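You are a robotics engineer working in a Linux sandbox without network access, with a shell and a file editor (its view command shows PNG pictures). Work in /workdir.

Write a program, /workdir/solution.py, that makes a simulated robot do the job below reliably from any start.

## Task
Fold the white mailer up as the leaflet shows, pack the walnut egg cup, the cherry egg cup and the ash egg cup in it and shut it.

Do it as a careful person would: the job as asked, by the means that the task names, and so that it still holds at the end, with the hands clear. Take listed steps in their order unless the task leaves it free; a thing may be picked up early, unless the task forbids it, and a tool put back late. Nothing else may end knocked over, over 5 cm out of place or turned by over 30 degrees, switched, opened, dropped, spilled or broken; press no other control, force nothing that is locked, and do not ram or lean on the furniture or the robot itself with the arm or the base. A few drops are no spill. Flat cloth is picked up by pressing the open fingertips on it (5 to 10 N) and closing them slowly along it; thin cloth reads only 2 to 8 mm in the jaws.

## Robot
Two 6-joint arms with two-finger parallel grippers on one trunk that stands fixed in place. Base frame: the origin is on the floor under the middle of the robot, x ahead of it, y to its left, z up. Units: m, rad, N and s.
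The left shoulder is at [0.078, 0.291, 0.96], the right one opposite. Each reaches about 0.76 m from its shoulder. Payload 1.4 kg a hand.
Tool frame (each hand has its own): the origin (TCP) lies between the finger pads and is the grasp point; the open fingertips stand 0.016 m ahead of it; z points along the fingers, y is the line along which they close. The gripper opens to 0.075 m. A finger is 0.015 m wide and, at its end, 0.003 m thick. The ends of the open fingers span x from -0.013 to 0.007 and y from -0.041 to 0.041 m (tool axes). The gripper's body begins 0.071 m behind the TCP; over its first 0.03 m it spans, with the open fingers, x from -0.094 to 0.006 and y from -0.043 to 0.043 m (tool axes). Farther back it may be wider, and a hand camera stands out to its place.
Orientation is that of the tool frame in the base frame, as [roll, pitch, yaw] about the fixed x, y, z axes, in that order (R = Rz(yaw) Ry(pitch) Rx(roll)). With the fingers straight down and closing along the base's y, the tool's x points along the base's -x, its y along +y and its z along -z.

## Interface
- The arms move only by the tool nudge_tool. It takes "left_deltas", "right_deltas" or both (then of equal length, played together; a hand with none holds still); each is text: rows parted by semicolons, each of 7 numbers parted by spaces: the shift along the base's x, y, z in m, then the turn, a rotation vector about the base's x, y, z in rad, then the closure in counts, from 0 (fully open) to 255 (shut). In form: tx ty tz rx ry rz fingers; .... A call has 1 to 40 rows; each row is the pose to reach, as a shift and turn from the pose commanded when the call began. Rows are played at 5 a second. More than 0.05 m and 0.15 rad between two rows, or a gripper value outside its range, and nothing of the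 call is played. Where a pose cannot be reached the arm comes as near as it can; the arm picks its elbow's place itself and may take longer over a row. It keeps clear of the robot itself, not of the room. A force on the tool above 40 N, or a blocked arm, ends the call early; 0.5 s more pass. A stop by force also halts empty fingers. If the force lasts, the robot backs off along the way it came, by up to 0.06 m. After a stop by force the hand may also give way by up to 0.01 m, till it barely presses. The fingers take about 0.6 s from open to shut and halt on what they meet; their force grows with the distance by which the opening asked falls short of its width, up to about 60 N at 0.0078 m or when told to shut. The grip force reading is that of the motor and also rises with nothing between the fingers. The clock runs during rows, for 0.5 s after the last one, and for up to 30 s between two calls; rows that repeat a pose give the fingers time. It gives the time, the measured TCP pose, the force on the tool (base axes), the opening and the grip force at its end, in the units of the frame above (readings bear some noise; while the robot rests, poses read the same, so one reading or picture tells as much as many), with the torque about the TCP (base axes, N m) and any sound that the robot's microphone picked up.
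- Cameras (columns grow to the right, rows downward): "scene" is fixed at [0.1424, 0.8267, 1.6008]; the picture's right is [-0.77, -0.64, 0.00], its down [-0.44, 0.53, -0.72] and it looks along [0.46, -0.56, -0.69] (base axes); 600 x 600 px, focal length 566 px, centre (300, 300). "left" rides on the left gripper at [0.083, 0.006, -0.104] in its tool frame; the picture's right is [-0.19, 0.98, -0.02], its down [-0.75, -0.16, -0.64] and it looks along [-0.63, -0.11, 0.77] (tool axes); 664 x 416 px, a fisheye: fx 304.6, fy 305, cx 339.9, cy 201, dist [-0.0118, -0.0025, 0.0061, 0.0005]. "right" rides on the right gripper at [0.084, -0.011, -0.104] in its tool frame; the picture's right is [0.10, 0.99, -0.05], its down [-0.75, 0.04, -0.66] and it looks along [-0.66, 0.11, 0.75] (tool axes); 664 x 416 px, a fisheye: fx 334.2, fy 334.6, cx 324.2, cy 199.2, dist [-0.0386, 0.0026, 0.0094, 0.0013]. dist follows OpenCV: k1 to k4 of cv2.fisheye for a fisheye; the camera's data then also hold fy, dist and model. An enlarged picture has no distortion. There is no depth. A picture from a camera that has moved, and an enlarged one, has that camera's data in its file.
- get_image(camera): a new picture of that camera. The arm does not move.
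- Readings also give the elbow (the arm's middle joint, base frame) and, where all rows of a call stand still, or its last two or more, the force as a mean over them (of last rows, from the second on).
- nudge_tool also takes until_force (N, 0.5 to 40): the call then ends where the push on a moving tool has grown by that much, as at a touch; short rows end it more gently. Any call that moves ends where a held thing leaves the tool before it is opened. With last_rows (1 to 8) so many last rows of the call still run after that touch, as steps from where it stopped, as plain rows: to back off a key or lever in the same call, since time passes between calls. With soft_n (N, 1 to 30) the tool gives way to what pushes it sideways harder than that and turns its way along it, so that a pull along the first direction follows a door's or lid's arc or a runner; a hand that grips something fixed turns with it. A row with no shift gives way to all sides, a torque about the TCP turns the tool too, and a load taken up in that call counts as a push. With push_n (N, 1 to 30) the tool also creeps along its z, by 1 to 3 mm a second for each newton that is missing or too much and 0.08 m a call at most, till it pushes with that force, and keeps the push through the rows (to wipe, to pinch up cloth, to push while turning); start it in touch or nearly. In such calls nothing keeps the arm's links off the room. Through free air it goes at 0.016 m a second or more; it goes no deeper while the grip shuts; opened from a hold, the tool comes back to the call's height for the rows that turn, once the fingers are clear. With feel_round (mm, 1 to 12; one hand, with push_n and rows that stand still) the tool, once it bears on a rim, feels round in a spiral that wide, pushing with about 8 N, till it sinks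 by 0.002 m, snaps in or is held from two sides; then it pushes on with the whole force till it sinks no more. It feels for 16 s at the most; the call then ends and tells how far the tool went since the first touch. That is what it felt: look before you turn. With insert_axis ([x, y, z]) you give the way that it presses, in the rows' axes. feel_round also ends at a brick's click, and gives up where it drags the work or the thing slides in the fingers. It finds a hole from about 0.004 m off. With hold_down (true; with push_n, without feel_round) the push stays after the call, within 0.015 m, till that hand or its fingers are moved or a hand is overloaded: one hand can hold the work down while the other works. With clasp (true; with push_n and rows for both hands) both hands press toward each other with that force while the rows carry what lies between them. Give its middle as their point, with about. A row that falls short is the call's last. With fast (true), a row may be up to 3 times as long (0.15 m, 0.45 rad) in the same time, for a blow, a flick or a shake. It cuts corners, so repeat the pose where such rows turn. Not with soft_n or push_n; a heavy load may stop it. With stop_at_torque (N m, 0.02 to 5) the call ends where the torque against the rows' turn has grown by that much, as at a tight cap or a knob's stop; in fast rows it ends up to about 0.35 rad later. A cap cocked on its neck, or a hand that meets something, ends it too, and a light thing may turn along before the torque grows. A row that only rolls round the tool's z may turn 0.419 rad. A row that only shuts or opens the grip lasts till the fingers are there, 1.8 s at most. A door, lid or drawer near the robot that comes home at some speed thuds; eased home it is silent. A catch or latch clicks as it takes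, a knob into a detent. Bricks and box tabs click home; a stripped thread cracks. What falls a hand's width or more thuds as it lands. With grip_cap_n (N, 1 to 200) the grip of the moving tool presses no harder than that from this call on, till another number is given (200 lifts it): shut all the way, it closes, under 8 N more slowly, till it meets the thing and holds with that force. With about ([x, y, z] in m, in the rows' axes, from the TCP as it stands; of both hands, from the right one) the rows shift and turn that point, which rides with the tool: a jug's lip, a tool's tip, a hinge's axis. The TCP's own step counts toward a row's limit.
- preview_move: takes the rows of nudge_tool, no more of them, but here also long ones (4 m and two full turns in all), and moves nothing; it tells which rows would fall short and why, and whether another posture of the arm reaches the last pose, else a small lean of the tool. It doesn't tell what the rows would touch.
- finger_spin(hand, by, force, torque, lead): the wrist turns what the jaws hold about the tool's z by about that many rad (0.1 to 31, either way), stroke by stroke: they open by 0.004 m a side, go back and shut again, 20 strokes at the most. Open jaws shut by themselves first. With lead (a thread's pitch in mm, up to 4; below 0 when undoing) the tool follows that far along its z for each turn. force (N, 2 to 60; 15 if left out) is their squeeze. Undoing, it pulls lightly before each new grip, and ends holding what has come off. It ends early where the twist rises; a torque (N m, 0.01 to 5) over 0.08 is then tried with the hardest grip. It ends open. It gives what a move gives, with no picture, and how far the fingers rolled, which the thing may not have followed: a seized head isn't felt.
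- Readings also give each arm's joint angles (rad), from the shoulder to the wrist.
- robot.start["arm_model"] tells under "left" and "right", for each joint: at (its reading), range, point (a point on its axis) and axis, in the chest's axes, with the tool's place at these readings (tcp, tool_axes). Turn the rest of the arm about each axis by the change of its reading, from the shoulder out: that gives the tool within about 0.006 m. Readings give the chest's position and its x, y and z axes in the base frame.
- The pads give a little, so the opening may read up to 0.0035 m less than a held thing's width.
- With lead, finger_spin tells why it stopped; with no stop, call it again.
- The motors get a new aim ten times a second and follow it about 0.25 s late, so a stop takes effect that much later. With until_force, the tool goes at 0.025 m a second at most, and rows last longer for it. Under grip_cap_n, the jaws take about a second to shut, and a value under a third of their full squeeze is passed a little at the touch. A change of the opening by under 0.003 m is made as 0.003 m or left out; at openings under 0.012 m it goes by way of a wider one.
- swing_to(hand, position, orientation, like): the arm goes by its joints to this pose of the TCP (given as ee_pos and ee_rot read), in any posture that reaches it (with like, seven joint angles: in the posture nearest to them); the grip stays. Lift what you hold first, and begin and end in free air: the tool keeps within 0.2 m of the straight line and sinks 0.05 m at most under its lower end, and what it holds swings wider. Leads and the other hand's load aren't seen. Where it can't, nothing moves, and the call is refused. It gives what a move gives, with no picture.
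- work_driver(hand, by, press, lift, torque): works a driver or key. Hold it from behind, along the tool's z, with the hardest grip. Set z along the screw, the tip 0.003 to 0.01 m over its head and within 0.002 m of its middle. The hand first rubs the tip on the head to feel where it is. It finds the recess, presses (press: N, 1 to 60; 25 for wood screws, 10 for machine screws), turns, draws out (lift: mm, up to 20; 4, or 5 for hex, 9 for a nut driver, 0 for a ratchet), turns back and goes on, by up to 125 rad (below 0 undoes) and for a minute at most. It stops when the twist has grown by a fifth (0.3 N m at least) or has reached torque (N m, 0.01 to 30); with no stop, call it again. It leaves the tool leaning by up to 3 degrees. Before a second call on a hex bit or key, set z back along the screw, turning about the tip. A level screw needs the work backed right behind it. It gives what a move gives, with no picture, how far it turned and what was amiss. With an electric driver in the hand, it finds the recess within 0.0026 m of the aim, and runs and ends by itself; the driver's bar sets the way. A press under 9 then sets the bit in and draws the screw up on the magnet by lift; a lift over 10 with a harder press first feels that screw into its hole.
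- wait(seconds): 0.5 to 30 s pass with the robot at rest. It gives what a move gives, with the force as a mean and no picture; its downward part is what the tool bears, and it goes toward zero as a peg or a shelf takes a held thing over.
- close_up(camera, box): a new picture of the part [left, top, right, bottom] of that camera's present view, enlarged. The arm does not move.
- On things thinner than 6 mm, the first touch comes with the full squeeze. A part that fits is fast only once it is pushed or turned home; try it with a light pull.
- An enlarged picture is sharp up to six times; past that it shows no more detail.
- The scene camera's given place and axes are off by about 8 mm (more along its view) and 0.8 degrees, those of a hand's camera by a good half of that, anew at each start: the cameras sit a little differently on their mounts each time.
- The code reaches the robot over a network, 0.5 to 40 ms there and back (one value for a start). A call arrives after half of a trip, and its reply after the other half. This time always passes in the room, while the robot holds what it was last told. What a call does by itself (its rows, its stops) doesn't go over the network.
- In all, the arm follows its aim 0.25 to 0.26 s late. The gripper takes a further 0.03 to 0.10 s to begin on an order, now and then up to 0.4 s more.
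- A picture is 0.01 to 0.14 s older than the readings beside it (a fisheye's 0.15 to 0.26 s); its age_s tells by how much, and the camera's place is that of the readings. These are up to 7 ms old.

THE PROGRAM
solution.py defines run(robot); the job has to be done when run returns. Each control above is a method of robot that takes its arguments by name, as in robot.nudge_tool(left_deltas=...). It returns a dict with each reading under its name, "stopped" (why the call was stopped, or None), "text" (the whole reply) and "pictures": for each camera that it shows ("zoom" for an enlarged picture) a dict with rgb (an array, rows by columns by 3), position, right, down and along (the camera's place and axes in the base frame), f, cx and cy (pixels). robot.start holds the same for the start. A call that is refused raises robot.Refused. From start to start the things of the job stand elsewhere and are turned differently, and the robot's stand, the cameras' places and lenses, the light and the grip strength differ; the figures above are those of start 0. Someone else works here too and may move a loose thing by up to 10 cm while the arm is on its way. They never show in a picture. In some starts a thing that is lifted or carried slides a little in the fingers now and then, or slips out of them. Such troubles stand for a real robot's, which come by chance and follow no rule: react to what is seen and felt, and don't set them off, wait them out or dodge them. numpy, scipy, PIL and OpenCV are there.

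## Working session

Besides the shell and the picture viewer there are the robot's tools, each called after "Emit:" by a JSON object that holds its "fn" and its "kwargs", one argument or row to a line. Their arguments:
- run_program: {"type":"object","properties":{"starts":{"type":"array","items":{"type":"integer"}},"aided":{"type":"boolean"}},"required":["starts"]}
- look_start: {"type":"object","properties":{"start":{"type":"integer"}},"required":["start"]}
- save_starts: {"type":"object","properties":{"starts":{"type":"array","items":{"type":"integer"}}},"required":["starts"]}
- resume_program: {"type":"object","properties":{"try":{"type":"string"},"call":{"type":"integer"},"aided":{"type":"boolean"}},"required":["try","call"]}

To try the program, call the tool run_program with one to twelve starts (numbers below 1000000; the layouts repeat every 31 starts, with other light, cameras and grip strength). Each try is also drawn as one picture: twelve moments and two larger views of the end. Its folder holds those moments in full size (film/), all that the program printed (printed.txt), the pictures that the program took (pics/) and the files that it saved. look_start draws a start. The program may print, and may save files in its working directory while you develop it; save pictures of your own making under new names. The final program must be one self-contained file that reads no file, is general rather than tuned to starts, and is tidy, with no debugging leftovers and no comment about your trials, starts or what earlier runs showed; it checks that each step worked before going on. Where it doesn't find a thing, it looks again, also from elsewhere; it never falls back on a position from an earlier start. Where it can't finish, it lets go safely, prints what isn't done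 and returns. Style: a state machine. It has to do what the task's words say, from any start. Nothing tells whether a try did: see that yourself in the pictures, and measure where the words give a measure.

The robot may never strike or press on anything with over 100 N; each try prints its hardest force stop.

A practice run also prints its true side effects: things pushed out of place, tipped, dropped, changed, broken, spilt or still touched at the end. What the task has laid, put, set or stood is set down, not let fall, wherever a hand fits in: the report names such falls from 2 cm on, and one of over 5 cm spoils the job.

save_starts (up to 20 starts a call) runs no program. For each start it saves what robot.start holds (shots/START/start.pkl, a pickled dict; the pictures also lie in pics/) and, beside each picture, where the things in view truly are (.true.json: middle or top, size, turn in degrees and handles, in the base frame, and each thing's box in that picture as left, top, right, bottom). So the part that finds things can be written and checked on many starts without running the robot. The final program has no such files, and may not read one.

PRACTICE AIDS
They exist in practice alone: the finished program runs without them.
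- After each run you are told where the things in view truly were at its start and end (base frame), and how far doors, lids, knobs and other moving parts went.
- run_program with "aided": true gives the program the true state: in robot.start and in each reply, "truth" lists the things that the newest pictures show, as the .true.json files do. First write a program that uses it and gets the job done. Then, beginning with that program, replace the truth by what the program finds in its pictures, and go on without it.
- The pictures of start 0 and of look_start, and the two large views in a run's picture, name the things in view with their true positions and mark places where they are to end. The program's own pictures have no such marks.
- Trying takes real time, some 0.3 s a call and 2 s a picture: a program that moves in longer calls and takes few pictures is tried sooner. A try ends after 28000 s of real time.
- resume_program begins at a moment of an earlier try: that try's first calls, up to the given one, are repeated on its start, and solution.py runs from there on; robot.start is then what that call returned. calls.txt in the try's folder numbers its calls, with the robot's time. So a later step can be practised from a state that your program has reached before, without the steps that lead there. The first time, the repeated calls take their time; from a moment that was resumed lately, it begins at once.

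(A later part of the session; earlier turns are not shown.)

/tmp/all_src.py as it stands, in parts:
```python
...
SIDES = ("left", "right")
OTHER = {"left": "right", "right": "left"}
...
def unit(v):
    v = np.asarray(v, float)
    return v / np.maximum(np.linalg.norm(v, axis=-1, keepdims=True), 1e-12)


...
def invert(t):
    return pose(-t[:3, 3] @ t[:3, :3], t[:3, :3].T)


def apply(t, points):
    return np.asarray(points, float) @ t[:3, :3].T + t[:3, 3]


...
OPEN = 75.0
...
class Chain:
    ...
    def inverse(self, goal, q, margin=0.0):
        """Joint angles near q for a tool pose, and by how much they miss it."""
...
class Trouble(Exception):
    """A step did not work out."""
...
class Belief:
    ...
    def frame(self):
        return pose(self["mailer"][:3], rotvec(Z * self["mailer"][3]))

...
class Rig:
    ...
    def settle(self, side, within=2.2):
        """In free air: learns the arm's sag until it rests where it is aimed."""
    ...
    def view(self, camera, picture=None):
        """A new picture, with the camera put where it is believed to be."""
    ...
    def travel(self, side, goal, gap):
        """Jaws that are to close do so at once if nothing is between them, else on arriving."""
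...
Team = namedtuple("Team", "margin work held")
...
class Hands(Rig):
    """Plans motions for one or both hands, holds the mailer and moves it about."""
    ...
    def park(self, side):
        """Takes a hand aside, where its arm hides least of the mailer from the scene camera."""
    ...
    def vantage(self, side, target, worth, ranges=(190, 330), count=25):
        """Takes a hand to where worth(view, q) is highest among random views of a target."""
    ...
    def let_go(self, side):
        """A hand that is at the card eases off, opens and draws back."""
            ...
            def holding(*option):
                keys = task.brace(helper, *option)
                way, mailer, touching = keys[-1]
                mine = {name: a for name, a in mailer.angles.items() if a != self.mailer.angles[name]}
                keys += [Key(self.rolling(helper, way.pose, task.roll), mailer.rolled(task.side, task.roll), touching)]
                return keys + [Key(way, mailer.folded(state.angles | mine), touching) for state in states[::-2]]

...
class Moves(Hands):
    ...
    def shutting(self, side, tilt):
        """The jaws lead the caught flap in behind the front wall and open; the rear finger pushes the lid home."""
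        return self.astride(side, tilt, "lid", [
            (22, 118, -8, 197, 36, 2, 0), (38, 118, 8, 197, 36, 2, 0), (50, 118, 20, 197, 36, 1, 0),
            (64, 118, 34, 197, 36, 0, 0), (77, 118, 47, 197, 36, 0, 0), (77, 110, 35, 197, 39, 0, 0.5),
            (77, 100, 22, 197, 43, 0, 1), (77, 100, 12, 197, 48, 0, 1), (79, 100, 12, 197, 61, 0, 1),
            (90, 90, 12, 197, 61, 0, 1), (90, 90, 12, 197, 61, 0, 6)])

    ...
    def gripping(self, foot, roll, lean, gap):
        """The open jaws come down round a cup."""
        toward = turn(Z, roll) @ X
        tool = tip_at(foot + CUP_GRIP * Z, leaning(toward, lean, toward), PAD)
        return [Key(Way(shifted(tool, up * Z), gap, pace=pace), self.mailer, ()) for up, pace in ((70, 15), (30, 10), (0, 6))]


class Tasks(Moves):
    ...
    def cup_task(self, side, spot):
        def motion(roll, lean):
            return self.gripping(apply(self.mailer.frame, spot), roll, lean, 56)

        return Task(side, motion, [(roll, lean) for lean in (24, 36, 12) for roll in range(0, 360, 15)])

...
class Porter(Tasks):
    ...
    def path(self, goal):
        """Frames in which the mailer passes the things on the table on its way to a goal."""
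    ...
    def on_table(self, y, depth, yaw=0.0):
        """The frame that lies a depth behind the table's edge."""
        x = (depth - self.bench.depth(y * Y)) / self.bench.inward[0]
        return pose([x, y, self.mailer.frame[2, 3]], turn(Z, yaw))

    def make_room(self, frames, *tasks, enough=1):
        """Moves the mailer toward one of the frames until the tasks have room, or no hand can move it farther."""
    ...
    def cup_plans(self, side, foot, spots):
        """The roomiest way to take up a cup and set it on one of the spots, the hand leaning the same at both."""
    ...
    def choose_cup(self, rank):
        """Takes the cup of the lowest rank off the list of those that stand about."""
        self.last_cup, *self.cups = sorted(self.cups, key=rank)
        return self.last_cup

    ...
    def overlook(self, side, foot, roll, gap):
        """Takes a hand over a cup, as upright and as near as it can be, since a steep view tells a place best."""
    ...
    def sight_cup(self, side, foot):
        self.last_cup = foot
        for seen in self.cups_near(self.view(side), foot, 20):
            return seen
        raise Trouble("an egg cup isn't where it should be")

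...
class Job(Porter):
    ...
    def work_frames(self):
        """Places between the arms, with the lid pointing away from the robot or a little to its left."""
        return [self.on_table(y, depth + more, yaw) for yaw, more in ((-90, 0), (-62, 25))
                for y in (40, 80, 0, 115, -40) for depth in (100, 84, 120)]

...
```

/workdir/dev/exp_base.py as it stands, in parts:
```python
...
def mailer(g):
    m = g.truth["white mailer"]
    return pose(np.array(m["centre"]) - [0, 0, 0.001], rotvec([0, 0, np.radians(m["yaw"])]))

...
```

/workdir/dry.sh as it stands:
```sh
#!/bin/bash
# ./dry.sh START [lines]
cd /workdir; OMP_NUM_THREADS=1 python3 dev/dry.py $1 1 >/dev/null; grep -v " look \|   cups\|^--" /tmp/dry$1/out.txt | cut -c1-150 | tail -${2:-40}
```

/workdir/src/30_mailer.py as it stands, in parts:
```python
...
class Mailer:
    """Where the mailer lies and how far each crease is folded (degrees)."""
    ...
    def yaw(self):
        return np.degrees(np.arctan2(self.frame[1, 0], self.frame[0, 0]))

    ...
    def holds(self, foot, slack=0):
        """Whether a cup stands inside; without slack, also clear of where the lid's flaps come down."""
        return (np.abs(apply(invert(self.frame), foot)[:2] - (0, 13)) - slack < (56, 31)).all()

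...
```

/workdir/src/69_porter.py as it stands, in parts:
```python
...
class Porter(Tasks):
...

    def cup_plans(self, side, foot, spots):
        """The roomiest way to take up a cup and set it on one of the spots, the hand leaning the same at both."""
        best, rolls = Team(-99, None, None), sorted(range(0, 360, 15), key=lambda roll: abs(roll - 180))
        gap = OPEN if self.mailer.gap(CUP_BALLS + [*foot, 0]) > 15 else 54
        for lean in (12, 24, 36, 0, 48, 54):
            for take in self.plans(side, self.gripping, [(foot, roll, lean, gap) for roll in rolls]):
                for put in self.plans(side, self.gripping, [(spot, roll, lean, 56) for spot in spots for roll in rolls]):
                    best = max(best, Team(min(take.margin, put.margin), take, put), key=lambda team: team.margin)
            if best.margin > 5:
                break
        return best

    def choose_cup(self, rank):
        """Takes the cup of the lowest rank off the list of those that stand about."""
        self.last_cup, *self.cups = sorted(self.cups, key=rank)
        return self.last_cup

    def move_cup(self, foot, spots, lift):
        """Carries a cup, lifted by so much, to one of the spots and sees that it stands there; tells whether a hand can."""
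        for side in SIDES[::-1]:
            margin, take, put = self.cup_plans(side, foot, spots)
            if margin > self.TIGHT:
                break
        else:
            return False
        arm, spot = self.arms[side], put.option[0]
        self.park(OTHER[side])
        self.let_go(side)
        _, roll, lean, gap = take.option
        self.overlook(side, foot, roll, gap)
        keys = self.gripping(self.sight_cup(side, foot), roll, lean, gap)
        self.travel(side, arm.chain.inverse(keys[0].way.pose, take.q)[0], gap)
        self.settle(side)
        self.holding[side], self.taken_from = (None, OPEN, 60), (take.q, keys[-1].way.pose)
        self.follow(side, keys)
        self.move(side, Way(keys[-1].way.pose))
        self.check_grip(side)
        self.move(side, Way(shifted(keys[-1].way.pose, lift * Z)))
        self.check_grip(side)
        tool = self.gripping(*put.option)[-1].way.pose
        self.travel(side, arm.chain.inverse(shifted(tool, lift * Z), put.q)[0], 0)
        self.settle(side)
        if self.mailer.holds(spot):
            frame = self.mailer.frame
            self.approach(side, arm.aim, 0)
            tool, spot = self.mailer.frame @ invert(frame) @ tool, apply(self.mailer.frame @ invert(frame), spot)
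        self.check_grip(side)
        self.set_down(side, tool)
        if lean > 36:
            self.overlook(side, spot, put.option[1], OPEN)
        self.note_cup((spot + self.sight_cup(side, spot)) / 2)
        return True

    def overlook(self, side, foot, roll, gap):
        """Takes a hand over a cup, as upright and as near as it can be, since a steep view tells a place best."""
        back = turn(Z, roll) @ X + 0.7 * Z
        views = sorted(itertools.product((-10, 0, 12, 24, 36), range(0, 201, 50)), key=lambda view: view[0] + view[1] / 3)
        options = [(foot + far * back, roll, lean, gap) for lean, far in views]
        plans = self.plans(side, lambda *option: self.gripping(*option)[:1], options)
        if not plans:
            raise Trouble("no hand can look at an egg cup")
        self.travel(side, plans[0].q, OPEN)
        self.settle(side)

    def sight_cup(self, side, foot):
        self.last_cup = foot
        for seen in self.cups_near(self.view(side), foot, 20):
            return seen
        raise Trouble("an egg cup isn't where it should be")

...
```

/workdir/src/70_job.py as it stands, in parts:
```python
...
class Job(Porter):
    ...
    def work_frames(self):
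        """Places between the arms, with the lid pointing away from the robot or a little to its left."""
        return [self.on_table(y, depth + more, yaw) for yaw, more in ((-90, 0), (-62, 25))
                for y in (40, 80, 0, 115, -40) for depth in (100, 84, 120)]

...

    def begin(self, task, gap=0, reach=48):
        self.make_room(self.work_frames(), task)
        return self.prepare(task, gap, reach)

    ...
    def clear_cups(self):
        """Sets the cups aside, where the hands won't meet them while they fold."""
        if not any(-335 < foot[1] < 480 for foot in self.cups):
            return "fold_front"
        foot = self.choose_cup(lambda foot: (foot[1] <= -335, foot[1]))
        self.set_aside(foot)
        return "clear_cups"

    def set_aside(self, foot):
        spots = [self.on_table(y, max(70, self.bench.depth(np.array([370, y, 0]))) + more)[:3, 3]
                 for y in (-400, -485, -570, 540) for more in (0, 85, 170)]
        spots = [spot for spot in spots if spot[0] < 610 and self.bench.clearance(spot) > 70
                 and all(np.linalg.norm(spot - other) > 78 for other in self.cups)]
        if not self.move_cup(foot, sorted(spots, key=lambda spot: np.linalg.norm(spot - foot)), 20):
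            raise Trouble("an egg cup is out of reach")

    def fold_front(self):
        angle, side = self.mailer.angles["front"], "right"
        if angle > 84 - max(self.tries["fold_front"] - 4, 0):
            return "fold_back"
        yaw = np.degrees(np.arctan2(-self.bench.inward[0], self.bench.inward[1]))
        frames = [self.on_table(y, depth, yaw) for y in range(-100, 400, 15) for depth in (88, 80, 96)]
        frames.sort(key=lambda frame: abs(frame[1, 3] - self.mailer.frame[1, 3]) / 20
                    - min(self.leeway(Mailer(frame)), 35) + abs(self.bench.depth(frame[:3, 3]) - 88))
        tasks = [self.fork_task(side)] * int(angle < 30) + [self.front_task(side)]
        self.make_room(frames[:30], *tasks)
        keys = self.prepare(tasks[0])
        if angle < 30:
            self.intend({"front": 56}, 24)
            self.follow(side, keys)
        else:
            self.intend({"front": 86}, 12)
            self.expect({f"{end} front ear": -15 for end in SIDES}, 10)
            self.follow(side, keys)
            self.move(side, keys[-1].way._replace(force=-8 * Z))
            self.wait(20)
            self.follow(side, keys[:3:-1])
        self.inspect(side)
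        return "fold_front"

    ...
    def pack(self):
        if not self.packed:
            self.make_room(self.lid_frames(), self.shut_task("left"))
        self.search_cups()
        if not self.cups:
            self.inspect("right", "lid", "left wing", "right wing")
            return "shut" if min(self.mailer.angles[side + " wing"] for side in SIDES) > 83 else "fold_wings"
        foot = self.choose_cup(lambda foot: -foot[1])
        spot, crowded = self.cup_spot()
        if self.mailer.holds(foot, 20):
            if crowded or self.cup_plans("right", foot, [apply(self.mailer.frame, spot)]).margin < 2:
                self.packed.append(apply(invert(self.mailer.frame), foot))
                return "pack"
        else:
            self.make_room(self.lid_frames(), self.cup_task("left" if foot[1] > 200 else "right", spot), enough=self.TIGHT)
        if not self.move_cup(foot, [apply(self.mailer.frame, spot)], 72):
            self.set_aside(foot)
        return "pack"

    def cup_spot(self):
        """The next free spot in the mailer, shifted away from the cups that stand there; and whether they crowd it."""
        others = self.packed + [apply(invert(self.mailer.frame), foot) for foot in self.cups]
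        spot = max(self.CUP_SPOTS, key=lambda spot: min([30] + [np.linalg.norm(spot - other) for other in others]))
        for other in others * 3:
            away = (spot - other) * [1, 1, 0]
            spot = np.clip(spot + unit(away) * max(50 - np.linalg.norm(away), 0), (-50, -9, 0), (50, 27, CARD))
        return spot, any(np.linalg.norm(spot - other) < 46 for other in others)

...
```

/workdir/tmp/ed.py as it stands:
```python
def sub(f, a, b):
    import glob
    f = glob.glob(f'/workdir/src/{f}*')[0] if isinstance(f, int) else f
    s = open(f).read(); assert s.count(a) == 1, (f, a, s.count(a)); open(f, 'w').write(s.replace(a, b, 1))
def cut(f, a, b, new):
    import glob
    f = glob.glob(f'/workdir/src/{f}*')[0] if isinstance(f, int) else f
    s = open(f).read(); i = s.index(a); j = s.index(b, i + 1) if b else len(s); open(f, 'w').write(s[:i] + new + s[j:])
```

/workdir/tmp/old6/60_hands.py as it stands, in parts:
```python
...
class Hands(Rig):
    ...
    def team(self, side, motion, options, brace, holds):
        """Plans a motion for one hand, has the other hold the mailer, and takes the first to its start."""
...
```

```bash
cd /workdir && python3 - <<'E'
import sys; sys.path.insert(0,'tmp')
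from ed import *
cut(69, "    def cup_plans(", "        self.settle(side)\n        self.holding[side], self.taken_from", '''    def cup_plans(self, side, foot, spots):
        """The roomiest way to take up a cup and set it on one of the spots, the hand leaning the same at both."""
        best, rolls = Team(-99, None, None), sorted(range(0, 360, 15), key=lambda roll: abs(roll - 180))
        for lean in (12, 24, 36, 0, 48, 54):
            if best.margin > (5 if lean < 40 else 0):
                break
            for take in self.plans(side, self.gripping, [(foot, roll, lean, gap) for gap in (OPEN, 54) for roll in rolls]):
                for put in self.plans(side, self.gripping, [(spot, roll, lean, 56) for spot in spots for roll in rolls]):
                    best = max(best, Team(min(take.margin, put.margin), take, put), key=lambda team: team.margin)
        return best

    def forget_cup(self, foot):
        self.cups = [other for other in self.cups if other is not foot]

    def move_cup(self, foot, spots, lift, least=Hands.TIGHT):
        """Carries a cup, lifted by so much, to one of the spots and sees that it stands there; tells whether a hand can."""
        self.forget_cup(foot)
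        for side in SIDES[::-1]:
            margin, take, put = self.cup_plans(side, foot, spots)
            if margin > least:
                break
        else:
            self.cups.append(foot)
            return False
        arm, spot, (self.last_cup, roll, lean, gap) = self.arms[side], put.option[0], take.option
        self.park(OTHER[side])
        self.let_go(side)
        self.overlook(side, foot, roll)
        keys = self.gripping(self.sight_cup(side, foot), roll, lean, gap)
        self.travel(side, arm.chain.inverse(keys[0].way.pose, take.q)[0], gap)
''')
sub(69, "self.overlook(side, spot, put.option[1], OPEN)", "self.overlook(side, spot, put.option[1])")
cut(69, "    def overlook(", "    def sight_cup", '''    def overlook(self, side, foot, roll):
        """Takes a hand over a cup, as upright as it can be, since a steep view tells a place best."""
        plans = self.plans(side, lambda lean: self.gripping(foot, roll, lean, OPEN)[:1], [(-10,), (0,), (12,), (24,)])
        if plans:
            self.travel(side, plans[0].q, OPEN)
            self.settle(side)
        else:
            self.vantage(side, foot, lambda view, q: unit(view.camera[:3, 3] - foot)[2], (200, 330))

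''')
cut(70, "        if not any(-335 < foot[1]", "        spots = [self.on_table(y, max(70", '''        for foot in sorted(self.cups, key=lambda foot: foot[1]):
            if -335 < foot[1] < 480 and self.set_aside(foot):
                return "clear_cups"
        return "fold_front"

    def set_aside(self, foot):
''')
cut(70, "        if not self.move_cup(foot, sorted", "    def fold_front", '''        return self.move_cup(foot, sorted(spots, key=lambda spot: np.linalg.norm(spot - foot)), 20)

''')
cut(70, "        foot = self.choose_cup(lambda foot: -foot[1])", "        spot = max(self.CUP_SPOTS", '''        cups = sorted(self.cups, key=lambda foot: -foot[1])
        if not any(map(self.pack_cup, cups)) and not any(map(self.set_aside, cups)):
            raise Trouble("no hand can take up an egg cup")
        return "pack"

    def pack_cup(self, foot):
        """A cup that stands inside, but close to a wall, is shifted if there is room for that."""
        spot, crowded = self.cup_spot(foot)
        if not self.mailer.holds(foot, 20):
            self.make_room(self.lid_frames(), self.cup_task("left" if foot[1] > 200 else "right", spot), enough=self.TIGHT)
            return self.move_cup(foot, [apply(self.mailer.frame, spot)], 72)
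        if crowded or not self.move_cup(foot, [apply(self.mailer.frame, spot)], 72, 2):
            self.forget_cup(foot)
            self.packed.append(apply(invert(self.mailer.frame), foot))
        return True

    def cup_spot(self, foot):
        """A cup's spot in the mailer, shifted away from the cups that stand there; and whether they crowd it."""
        others = self.packed + [apply(invert(self.mailer.frame), other) for other in self.cups if other is not foot]
''')
cut(70, "        return [self.on_table(y, depth + more, yaw)", "    def begin", '''        return [self.on_table(y, depth, yaw) for yaw, depths in ((-90, (100, 84, 120)), (-62, (125, 109, 145, 96, 84)))
                for y in (40, 80, 0, 115, -40) for depth in depths]

    def lid_frames(self):
        """The same places, first those that suit packing and shutting."""
        return sorted(self.work_frames(), key=lambda frame: (-round(Mailer(frame).yaw()), frame[0, 3] > 487, abs(frame[1, 3] + 10)))

''')
E
grep -n "def holds" -A5 src/30_mailer.py; grep -n "choose_cup" src/* dev/*.py | head -3
grep -a -B8 -A6 "PRINT pack: no egg" runs/093_start104/out.txt | cut -c1-170; grep -a -B6 -A6 "PRINT clear_cups" runs/093_start32/out.txt | cut -c1-170
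```

```text
151:    def holds(self, foot, slack=0):
152-        """Whether a cup stands inside; without slack, also clear of where the lid's flaps come down."""
153-        return (np.abs(apply(invert(self.frame), foot)[:2] - (0, 13)) - slack < (56, 31)).all()
154-
155-    def lies(self, name):
156-        return name == "floor" or self.angles[name] < 8 and self.lies(PANELS[name].parent)
  search_cups [[371, -399], [456, -399], [540, -399]] true [ 372 -393  770] [ 456 -393  770] [ 537 -392  770] edge 261,4.9 0s
   cups 386 [0.79, 0.19, 0.18]
[393] look r 0.79x245 0.4s box=[406   6 749],-62,0 est=[407.7   1.2 748.7],-61.5  lid=-28/-27
   cups 397 [0.74]
  move_cup -> [[540, -399], [-47, -7]] true [379  43 772] [ 456 -393  770] [ 537 -392  770] 28s
-- pack 397
  search_cups [[456, -399], [540, -399]] true [379  43 772] [ 456 -393  770] [ 537 -392  770] edge 261,4.9 0s
   cups 399 [0.82, 0.25]
PRINT pack: no egg cup is in the jaws
[404] look s 0.92x340 0.1s box=[406   6 749],-62,0 est=[405.6   2.1 748.9],-61.8  lid=-28/-29 lw=?/93 rw=98/98
[407] look r 0.86x680 0.1s box=[406   6 749],-62,0 est=[406.5   2.6 748.9],-61.8 
   cups 409 [0.81, 0.24, 0.23, 0.23]
  search_cups [[540, -399], [387, -435]] true [379  43 772] [ 388 -427  770] [ 537 -392  770] edge 261,4.9 3s
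-- pack 409
  search_cups [[540, -399], [387, -435]] true [379  43 772] [ 388 -427  770] [ 537 -392  770] edge 261,4.9 0s
[33] look s 0.98x552 0.1s box=[458 217 738],-82,0 est=[460.9 218.2 737.6],-81.9 
   cups 35 [0.83, 0.55, 0.37, 0.35]
   cups 37 [0.78, 0.74, 0.42, 0.32]
  search_cups [[383, 2], [398, -35], [586, 10]] true [382   6 760] [588  13 760] [ 420 -103  760] edge 336,0.3 9s
=== MARK clear_cups t=0 real=99 call 37
   cups 39 [0.16]
PRINT clear_cups: an egg cup isn't where it should be
[40] look s 0.97x552 0.1s box=[458 217 738],-82,0 est=[461.1 218.1 737.5],-81.9 
[43] look r 0.95x542 0.2s box=[458 217 738],-82,0 est=[461.2 218.7 737.1],-81.8 
   cups 45 [0.77, 0.51, 0.38, 0.33]
  search_cups [[383, 2], [586, 10], [422, -108]] true [382   6 760] [588  13 760] [ 420 -103  760] edge 336,0.3 3s
-- clear_cups 45
   cups 47 [0.41]
PRINT clear_cups: an egg cup isn't where it should be
[48] look s 0.97x552 0.2s box=[458 217 738],-82,0 est=[461.2 218.2 737.1],-81.9 
[51] look r 0.92x502 0.1s box=[458 217 738],-82,0 est=[460.8 218.4 737. ],-81.9 
   cups 53 [0.76, 0.48, 0.35, 0.34]
  search_cups [[383, 2], [586, 10], [519, -86]] true [382   6 760] [588  13 760] [516 -83 760] edge 336,0.3 3s
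-- clear_cups 53
   cups 55 [0.79, 0.16]
```

```bash
cd /workdir && ls && wc -l src/*.py && cat mk.sh && cat dryall.sh && cat sum.sh && cat dev/full.py
```

```text
__pycache__
dev
dry.sh
dryall.sh
last.sh
log.py
log.sh
mk.sh
pics
res.sh
runs
shots
solution.py
src
start0
sum.sh
tmp
    94 src/10_geom.py
   131 src/20_chain.py
   168 src/30_mailer.py
   289 src/40_view.py
   121 src/45_bench.py
   377 src/50_rig.py
   251 src/60_hands.py
   169 src/65_moves.py
   109 src/68_tasks.py
   260 src/69_porter.py
   438 src/70_job.py
     2 src/90_run.py
  2409 total
#!/bin/bash
# ./mk.sh dev/eN.py [runs/X/state_N.pkl]  -> solution.py with the debug harness
cd /workdir; cat src/*.py dev/dbg.py "$1" > solution.py
if [ -n "$2" ]; then python3 -c "
import sys,base64,zlib,re
f=sys.argv[1]; print('RESUME = (%s, %r)'%(re.search(r'state_(\d+)',f)[1],base64.b64encode(zlib.compress(open(f,'rb').read())).decode()))" $2 >> solution.py; else echo "RESUME = None" >> solution.py; fi
python3 -m py_compile solution.py
#!/bin/bash
cd /workdir; S=${@:-$(seq 0 15)}; echo $S | tr ' ' '\n' | xargs -P2 -I{} sh -c './dry.sh {} 100 > tmp/d{}.txt'
for s in $S; do echo "$s: $(grep -o 'edge [^ ]*' tmp/d$s.txt | head -1| cut -c6-) d$(grep -c drag_plans tmp/d$s.txt) $(grep best_place tmp/d$s.txt | grep -v None| awk '{printf "%s%s ", $2, $3}') $(grep PRINT tmp/d$s.txt | grep -v "is folded" | head -1 | cut -c7-60) $(grep Error tmp/d$s.txt) $(tail -1 tmp/d$s.txt | cut -c19-)"; done
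#!/bin/bash
cd /workdir; date; for d in runs/$1_start*; do echo "== $d"; grep -a "MARK\|PRINT\|Error" $d/out.txt | cut -c1-80 | sed 's/=== MARK//; s/t=0 //; s/ call//; s/PRINT//; /end/!s/real=[0-9]* //; s/fold_//' | tr '\n' ';'; echo; done
```

```bash
cd /workdir && ./mk.sh dev/full.py && (timeout 560 ./dryall.sh $(seq 0 23) 2>&1 | tail -30)
```

```text
0: 386,4.2 d1 11(461,170,-86) 13(428,170,-110) 12(483,40,-90) 8(482,0,-62)    418
1: 330,0.3 d0  clear_cups: an egg cup isn't where it should be  58
2: 340,-2.6 d1 11(440,245,-93) 13(403,170,-110) 12(442,40,-90) 8(466,0,-62)    428
3: 328,7.4 d0 13(342,170,-110) 12(424,40,-90) 8(455,0,-62)    416
4: 300,2.2 d1 11(380,200,-88) 13(349,170,-110) 12(399,40,-90) 8(425,0,-62)    427
5: 268,5.8 d1 4(342,230,-84) 6(290,130,-110) 12(365,40,-90) 8(394,0,-62)    434
6: 308,3.5 d1 11(381,230,-86) 13(362,10,-110) 12(405,40,-90) 8(433,0,-62)    427
7: 284,4.5 d1 11(361,140,-86) 13(329,130,-110) 12(381,40,-90) 8(409,0,-62)    437
8: 352,6.5 d1 11(411,260,-83) 13(368,170,-110) 12(449,40,-90) 8(478,0,-62)    420
9: 310,-6.3 d1 11(419,185,-96) 5(385,170,-110) 12(416,40,-90) 8(436,0,-62)    425
10: 291,-3.8 d3 11(389,155,-94) 13(357,170,-110) 12(394,40,-90) 8(416,0,-62)    459
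11: 264,1.7 d0 13(319,10,-110) 12(363,40,-90)    412
12: 255,-1.7 d0  clear_cups: an egg cup isn't where it should be  61
13: 266,-4.5 d1 8(359,65,-94) 13(325,50,-110) 12(369,40,-90) 8(411,0,-62)    438
14: 334,-3.8 d3 11(432,140,-94) 13(398,130,-110) 12(437,40,-90) 8(460,0,-62)    455
15: 346,-6.9 d1 11(456,170,-97) 13(402,170,-110) 12(452,40,-90) 8(472,0,-62)    428
16: 264,-5.1 d1 10(364,125,-95) 10(331,130,-110) 12(368,40,-90) 8(390,0,-62)    435
17: 388,6.0 d1 11(453,230,-84) 13(406,170,-110) 12(485,40,-90) 8(485,0,-62)    422
18: 256,-5.4 d0 5(320,90,-110) 12(361,40,-90)    417
19: 310,1.9 d1 11(392,200,-88) 13(360,170,-110) 12(409,40,-90) 8(436,0,-62)    424
20: 309,4.7 d1 11(388,110,-85) 13(357,90,-110) 12(406,40,-90) 5(390,40,-90) 8(434,0,-62)    430
21: 345,7.8 d2 11(396,275,-82) 13(377,170,-110) 12(440,40,-90) 8(471,0,-62)    437
22: 357,3.8 d0 13(406,90,-110) 12(455,40,-90) 8(482,0,-62)    416
23: 322,2.9 d1 11(406,95,-87) 13(373,90,-110) 12(421,40,-90) 8(448,0,-62)    425
```

```bash
cd /workdir && cat src/70_job.py src/90_run.py
```

```text
# ---------------------------------------------------------------- the job

class Job(Porter):
    """A state machine: each state looks whether its step is done, else works at it once; it gives the next state."""
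    STEPS = {"find_mailer": 3, "survey": 4, "clear_cups": 10, "fold_front": 8, "fold_back": 6, "fold_ears": 12,
             "fold_walls": 12, "fold_wings": 18, "fold_tuck": 10, "pack": 18, "shut": 7, "check_lid": 7, "leave": 3}
    CUP_SPOTS = np.array([(-45, -6, CARD), (0, 22, CARD), (45, -6, CARD)])

    def __init__(self, robot):
        super().__init__(robot)
        self.calibrated, self.tries = set(), Counter()

    def work(self, state="find_mailer"):
        troubled = False
        while state != "done":
            self.tries[state] += 1
            if self.tries[state] > self.STEPS[state]:
                return self.give_up(state)
            try:
                if troubled:
                    self.recover()
                state, troubled = getattr(self, state)(), False
            except Exception as trouble:
                print(f"{state}: {trouble}")
                troubled = True
        print("The mailer is folded, packed and shut.")

    def free_hands(self, look=False):
        for side in list(self.holding)[::-1]:
            arm = self.arms[side]
            if arm.laden and arm.opening > 20:
                self.travel(side, self.taken_from[0], 0)
                self.set_down(side, self.taken_from[1])
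            arm.laden = False
            self.let_go(side)
        if look:
            self.locate("scene")
        for side in SIDES * 2:
            with contextlib.suppress(Trouble):
                self.park(side)

    def recover(self):
        self.doubt.update(dict.fromkeys(set().union(*self.rivals), 25))
        if self.bench:
            self.free_hands(look=not self.caution)
        if not self.caution:
            self.inspect("right")
            self.search_cups()

    def give_up(self, state):
            if self.bench:
                self.free_hands()
        steps = list(self.STEPS)
        print("Not done:", ", ".join(step.replace("_", " ") for step in steps[steps.index(state):]))

    def work_frames(self):
        """Places between the arms, with the lid pointing away from the robot or a little to its left."""
        return [self.on_table(y, depth, yaw) for yaw, depths in ((-90, (100, 84, 120)), (-62, (125, 109, 145, 96, 84)))
                for y in (40, 80, 0, 115, -40) for depth in depths]

    def lid_frames(self):
        """The same places, first those that suit packing and shutting."""
        return sorted(self.work_frames(), key=lambda frame: (-round(Mailer(frame).yaw()), frame[0, 3] > 487, abs(frame[1, 3] + 10)))

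    def begin(self, task, gap=0, reach=48):
        self.make_room(self.work_frames(), task)
        return self.prepare(task, gap, reach)

    def find_mailer(self):
        self.belief = Belief()
        view = self.view("scene")
        self.mailer, self.album = Mailer(find_blank(view, range(680, 820, 30))[1]), []
        self.belief.put(self.mailer.frame)
        fit = self.fit("scene", view)
        self.bench = Bench([view], self.mailer.frame)
        self.free_hands()
        return "survey" if fit else "find_mailer"

    def map_bench(self):
        for view, camera in self.album:
            view.camera = self.mailer.frame @ camera
        self.bench = Bench([view for view, _ in self.album], self.mailer.frame)

    def survey(self):
        self.map_bench()
        for side in SIDES:
            if side not in self.calibrated:
                self.calibrate(side)
                self.calibrated.add(side)
        self.free_hands()
        self.look("scene")
        self.map_bench()
        self.caution = 0
        self.search_cups()
        return "clear_cups"

    def calibrate_mount(self, side):
        """Finds the hand camera's true place from its own fingertips, seen against the blank."""
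        arm = self.arms[side]
        tips = np.array([[6, s * (OPEN / 2 + 0.8), 16] for s in (-1, 1)])

        def worth(view, q):
            eye = view.camera[:3, 3]
            around = view.project(apply(arm.chain.forward(q)[0], tips))[:, None] + np.mgrid[-50:51:20, -50:51:20].reshape(2, -1).T
            return np.isfinite(cast(self.mailer.placements(), eye, view.rays(around.reshape(-1, 2))).min(0)).mean() \
                - 0.01 * np.linalg.norm(q - arm.q)

        for _ in range(4):
            self.vantage(side, apply(self.mailer.frame, 20 * Y), worth, (230, 330), 50)
            view = self.view(side)
            pixels = [find_fingertip(view, p) for p in apply(arm.tool(), tips)]
            if all(p is not None for p in pixels):
                fit = least_squares(lambda d: (view.project(apply(arm.tool(), tips - d)) - pixels).ravel(), np.zeros(3))
                if np.abs(fit.fun).max() < 2.5 and np.linalg.norm(fit.x) < 32:
                    arm.mount = shifted(arm.mount, fit.x)
                    view.camera = arm.tool() @ arm.mount
                    return view
        raise Trouble(f"the {side} camera doesn't show the fingertips")

    def calibrate(self, side):
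        arm = self.arms[side]
        self.park(OTHER[side])
        good = bool(self.fit(side, self.calibrate_mount(side)))

        def worth(view, q):
            spread = self.belief.expect(side, arm.chain.sensitivity(q), arm.chain.forward(q)[0][:3, 3])[1]
            return np.linalg.slogdet(spread)[1] + min(len(Outline(view, self.mailer).index), 330) / 15

        for _ in range(9):
            self.vantage(side, apply(self.mailer.frame, 20 * Y), worth, (200, 350))
            good += bool(self.look(side))
            if good == 5:
                return
        raise Trouble(f"the {side} camera doesn't show the mailer")

    def clear_cups(self):
        """Sets the cups aside, where the hands won't meet them while they fold."""
        for foot in sorted(self.cups, key=lambda foot: foot[1]):
            if -335 < foot[1] < 480 and self.set_aside(foot):
                return "clear_cups"
        return "fold_front"

    def set_aside(self, foot):
        spots = [self.on_table(y, max(70, self.bench.depth(np.array([370, y, 0]))) + more)[:3, 3]
                 for y in (-400, -485, -570, 540) for more in (0, 85, 170)]
        spots = [spot for spot in spots if spot[0] < 610 and self.bench.clearance(spot) > 70
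                 and all(np.linalg.norm(spot - other) > 78 for other in self.cups)]
        return self.move_cup(foot, sorted(spots, key=lambda spot: np.linalg.norm(spot - foot)), 20)

    def fold_front(self):
        angle, side = self.mailer.angles["front"], "right"
        if angle > 84 - max(self.tries["fold_front"] - 4, 0):
            return "fold_back"
        yaw = np.degrees(np.arctan2(-self.bench.inward[0], self.bench.inward[1]))
        frames = [self.on_table(y, depth, yaw) for y in range(-100, 400, 15) for depth in (88, 80, 96)]
        frames.sort(key=lambda frame: abs(frame[1, 3] - self.mailer.frame[1, 3]) / 20
                    - min(self.leeway(Mailer(frame)), 35) + abs(self.bench.depth(frame[:3, 3]) - 88))
        tasks = [self.fork_task(side)] * int(angle < 30) + [self.front_task(side)]
        self.make_room(frames[:30], *tasks)
        keys = self.prepare(tasks[0])
        if angle < 30:
            self.intend({"front": 56}, 24)
            self.follow(side, keys)
        else:
            self.intend({"front": 86}, 12)
            self.expect({f"{end} front ear": -15 for end in SIDES}, 10)
            self.follow(side, keys)
            self.move(side, keys[-1].way._replace(force=-8 * Z))
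            self.wait(20)
            self.follow(side, keys[:3:-1])
        self.inspect(side)
        return "fold_front"

    def fold_back(self):
        side = "right"
        if self.mailer.angles["back"] > 70 - 2 * self.tries["fold_back"]:
            return "fold_ears"
        tasks = self.back_tasks(side)
        frames = [self.on_table(y, depth, yaw) for yaw in (-110, -100, -120) for depth in (55, 75, 35)
                  for y in sorted(range(10, 260, 40), key=lambda y: abs(y - self.mailer.frame[1, 3]))]
        self.make_room(frames, *tasks)
        keys = self.prepare(tasks[0], 36, 60)
        if tasks[0].roll:
            self.lift_wing(side, keys, *tasks)
        else:
            self.follow(side, keys[:7])
        self.check_pinch(side)
        self.expect({"back": 77}, 25)
        self.expect({"lid": -20, side + " wing": -5}, 9)
        self.follow(side, keys[7:12])
        self.wait(15)
        self.follow(side, keys[12:13])
        self.inspect(side)
        return "fold_back"

    def lift_wing(self, side, keys, taking, swinging):
        """The other hand rolls the blank so that the jaws can take the wing, and then holds the blank down."""
        helper = OTHER[side]
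        press = self.later_hold(swinging)
        held = self.arms[helper].aimed()
        self.move(helper, self.rolling(helper, held, taking.roll))
        try:
            self.follow(side, keys[:6])
        finally:
            self.play({helper: self.arms[helper].rows([Way(held)]), side: self.arms[side].rows([keys[6].way])})
        self.intend({"back": 12, "lid": 4, side + " wing": 14}, 5)
        self.hold(helper, swinging.brace, press)

    def fold_ears(self):
        for side, wall in itertools.product(SIDES, ("front", "back")):
            name = f"{side} {wall} ear"
            if self.mailer.angles[name] < 80:
                keys = self.begin(self.ear_task(side, wall), 0, 70)
                self.intend({name: 90}, 36)
                self.follow(side, keys)
                self.wait(10)
                self.follow(side, keys[:3:-1])
                self.inspect(side, "back")
                return "fold_ears"
        return "fold_walls"

    def fold_walls(self):
        if len(self.seated) == 2:
            return "fold_wings"
        side = "left" if "right" in self.seated else "right"
        outer, top, inner = (self.mailer.angles[name] for name in side_wall(side))
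        if outer > 78 and top + inner > 160:
            self.tries[side + " wall"] += 1
            (self.press_wall if self.tries[side + " wall"] % 2 else self.stroke_wall)(side)
        elif self.seated or 85 < self.mailer.angles["front"] < 95:
            self.wipe_wall(side)
        else:
            self.set_front(OTHER[side])
            return "fold_walls"
        if self.heard.count("click") >= 2:
            self.seated.add(side)
            self.expect(self.locked(), LOCKED)
            self.rivals = []
        self.inspect(side, "front", "back")
        return "fold_walls"

    def set_front(self, side):
        keys = self.begin(self.upright_task(side, 92), 36)
        self.intend({"front": 88}, 6)
        self.follow(side, keys)
        self.wait(10)
        self.inspect(side)

    def wipe_wall(self, side):
        task, helper = self.wall_task(side, not self.seated), OTHER[side]
        keys = self.begin(task, 70, 80)
        self.heard, self.tries[side + " wall"] = "", 0
        self.intend_wall(side)
        if task.roll:
            held, push = self.arms[helper].aimed(), self.arms[helper].push
            self.follow(side, keys[:2])
            self.move(helper, self.rolling(helper, held, task.roll))
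            self.follow(side, keys[2:4])
            self.move(helper, Way(held), Way(held, force=push))
        self.follow(side, keys[4 if task.roll else 0:])
        self.rock_wall(side)

    def intend_wall(self, side):
        """The next motion should leave a side wall doubled, but it may spring open."""
        self.rivals = [{}, side_wall(side, 51, 45, 55)]
        self.intend(side_wall(side), 12)
        self.doubt[side + " top"] = 1

    def pinch_wall(self, side):
        """The jaws close gently on the doubled wall and the other hand leaves; gives the tool's pose."""
        tool = self.arms[side].tool()
        for gap in (12, 8.5):
            self.move(side, *[Way(tool, gap)] * 4)
        self.move(side, *[Way(tool)] * 4, grip_cap_n=5)
        self.park(OTHER[side])
        return self.arms[side].tool()

    def stroke_wall(self, side):
        """The jaws slide down the doubled wall, which draws tabs that stand beside their slots into them."""
        keys = self.begin(self.straddle_task(side), 70, 80)
        self.intend_wall(side)
        self.follow(side, keys[:2])
        tool = self.pinch_wall(side)
        for force in (8, 12, 16, 20, 24):
            if (tool - self.arms[side].tool())[2, 3] < 10:
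                self.move(side, Way(shifted(tool, -force / 2 * Z), force=-force * Z, pace=4))
        self.belief.loosen(8, 2)

    def rock_wall(self, side):
        """The jaws rock the doubled wall inward, which leads the tabs into their slots."""
        tool = self.pinch_wall(side)
        for tilt in (4, 8, 12, 0, 12, 0):
            rocked = about(apply(tool, TIP), turn(self.mailer.frame[:3, 1], -SIGN[side] * tilt))
            self.move(side, Way(rocked @ tool, force=-4 * Z))
        self.belief.loosen(8, 2)

    def press_wall(self, side):
        keys = self.begin(self.seat_task(side), 0, 10)
        self.intend_wall(side)
        self.follow(side, keys + keys[1::-1])

    def fold_wings(self):
        for side in SIDES:
            name = side + " wing"
            if self.mailer.angles[name] < 42:
                self.twist(side, self.begin(self.wing_task(side), 32), name)
            elif self.mailer.angles[name] < 86:
                self.tries[name] += 1
                keys = self.begin(self.squeeze_task(side, min(154 + 6 * self.tries[name], 166)), 0, 50)
                self.intend({name: 92}, 14)
                self.follow(side, keys[:6])
                self.wait(10)
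                self.follow(side, keys[6:-1])
                self.inspect(side, "lid")
            else:
                continue
            return "fold_wings"
        return "fold_tuck"

    def twist(self, side, keys, name):
        self.intend({"lid": keys[-1].mailer.angles["lid"]}, 12)
        self.intend({name: 61}, 22)
        self.follow(side, keys[:-2])
        self.wait(5)
        self.check_pinch(side)
        self.follow(side, keys[-2:-1])
        self.doubt.update({name: 3, "lid": 7})
        self.rivals = []
        self.inspect(side, "lid")

    def fold_tuck(self):
        """Also bends the lid back, as the hand that shuts it needs."""
        if self.mailer.angles["tuck"] > 50 and self.mailer.angles["lid"] < min(self.tries["fold_tuck"], 6) - 20:
            self.packed = []  # Cups that are inside already may have slid, so they are looked for anew.
            return "pack"
        self.twist("right", self.begin(self.tuck_task("right"), 32), "tuck")
        return "fold_tuck"

    def pack(self):
        if not self.packed:
            self.make_room(self.lid_frames(), self.shut_task("left"))
        self.search_cups()
        if not self.cups:
            self.inspect("right", "lid", "left wing", "right wing")
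            return "shut" if min(self.mailer.angles[side + " wing"] for side in SIDES) > 83 else "fold_wings"
        cups = sorted(self.cups, key=lambda foot: -foot[1])
        if not any(map(self.pack_cup, cups)) and not any(map(self.set_aside, cups)):
            raise Trouble("no hand can take up an egg cup")
        return "pack"

    def pack_cup(self, foot):
        """A cup that stands inside, but close to a wall, is shifted if there is room for that."""
        spot, crowded = self.cup_spot(foot)
        if not self.mailer.holds(foot, 20):
            self.make_room(self.lid_frames(), self.cup_task("left" if foot[1] > 200 else "right", spot), enough=self.TIGHT)
            return self.move_cup(foot, [apply(self.mailer.frame, spot)], 72)
        if crowded or not self.move_cup(foot, [apply(self.mailer.frame, spot)], 72, 2):
            self.forget_cup(foot)
            self.packed.append(apply(invert(self.mailer.frame), foot))
        return True

    def cup_spot(self, foot):
        """A cup's spot in the mailer, shifted away from the cups that stand there; and whether they crowd it."""
        others = self.packed + [apply(invert(self.mailer.frame), other) for other in self.cups if other is not foot]
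        spot = max(self.CUP_SPOTS, key=lambda spot: min([30] + [np.linalg.norm(spot - other) for other in others]))
        for other in others * 3:
            away = (spot - other) * [1, 1, 0]
            spot = np.clip(spot + unit(away) * max(50 - np.linalg.norm(away), 0), (-50, -9, 0), (50, 27, CARD))
        return spot, any(np.linalg.norm(spot - other) < 46 for other in others)

    def shut(self):
        side, tuck = "left", self.mailer.angles["tuck"]
        if self.mailer.angles["lid"] > 70:
            return "check_lid"
        if self.mailer.angles["lid"] > -10:
            return "fold_tuck"
        self.make_room(self.lid_frames(), self.shut_task(side))
        arm, keys = self.arms[side], self.prepare(self.shut_task(side), OPEN, 100)
        for part in (keys[:9], keys[9:12], keys[12:14]):
            self.intend({"lid": 0.6 * part[-1].mailer.angles["lid"] - 24, "tuck": tuck + 5}, 10)
            self.follow(side, part, grip_cap_n=8)
            if arm.astray() > 15 or arm.opening > arm.gap + 6:
                print("shut: the lid doesn't follow the jaws")
                self.follow(side, self.releasing(side, self.holding[side][0][0]))
                self.free_hands()
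                self.inspect(side, "lid", "tuck")
                return "fold_tuck"
            self.park(OTHER[side])
        self.expect({"lid": 40}, 25)
        self.press_lid(side, keys[14:])
        return "check_lid"

    def press_lid(self, side, keys):
        self.follow(side, keys)
        self.wait(15)
        tool, gap = self.arms[side].tool(), self.arms[side].gap
        self.move(side, Way(tool, gap), Way(shifted(tool, 70 * Z), gap))

    def check_lid(self):
        side, shut = "left", dict.fromkeys(moving("lid"), 90)
        if not any(self.looks_shut(side, shut) for _ in range(2)):
            self.rivals = [shut]
            self.expect(shut | {"tuck": 65}, 10)
            self.expect({"lid": 15}, 28)
            self.inspect(side)
            return "shut"
        if self.mailer.angles["lid"] > 89 - 2 * self.tries["check_lid"]:
            return "leave"
        self.press_lid(side, self.begin(self.lid_task(side)))
        return "check_lid"

    def looks_shut(self, side, shut):
        """Whether a shut box fits a view from above, with plain card where the cups would show."""
        top = level(np.mgrid[-70:71:7, -42:43:7].reshape(2, -1).T, WALL)

        def worth(view, q):
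            rise = unit(apply(invert(self.mailer.frame), view.camera[:3, 3]) - top.mean(0))
            return 2 * view.shows(apply(self.mailer.frame, top * [1.4, 1.5, 1])).mean() - abs(rise[2] - 0.8) - 0.2 * rise[1]

        self.vantage(side, apply(self.mailer.frame, top.mean(0)), worth, (250, 350))
        mailer, view, self.rivals = self.mailer, self.view(side), []
        self.expect(shut, LOCKED)
        self.doubt["lid"] = 5
        if self.fit(side, view, TOUCHED):
            points = apply(self.mailer.frame, top)
            dark, pale = np.percentile(view.sample(view.pale, view.project(points))[view.shows(points)], [4, 85])
            if dark > 0.6 * pale and self.mailer.angles["lid"] > 70:
                return True
        self.mailer = self.mailer.folded(mailer.angles)
        return False

    def leave(self):
        for side in SIDES:
            self.park(side)
        return "done"


def run(robot):
    Job(robot).work()
```

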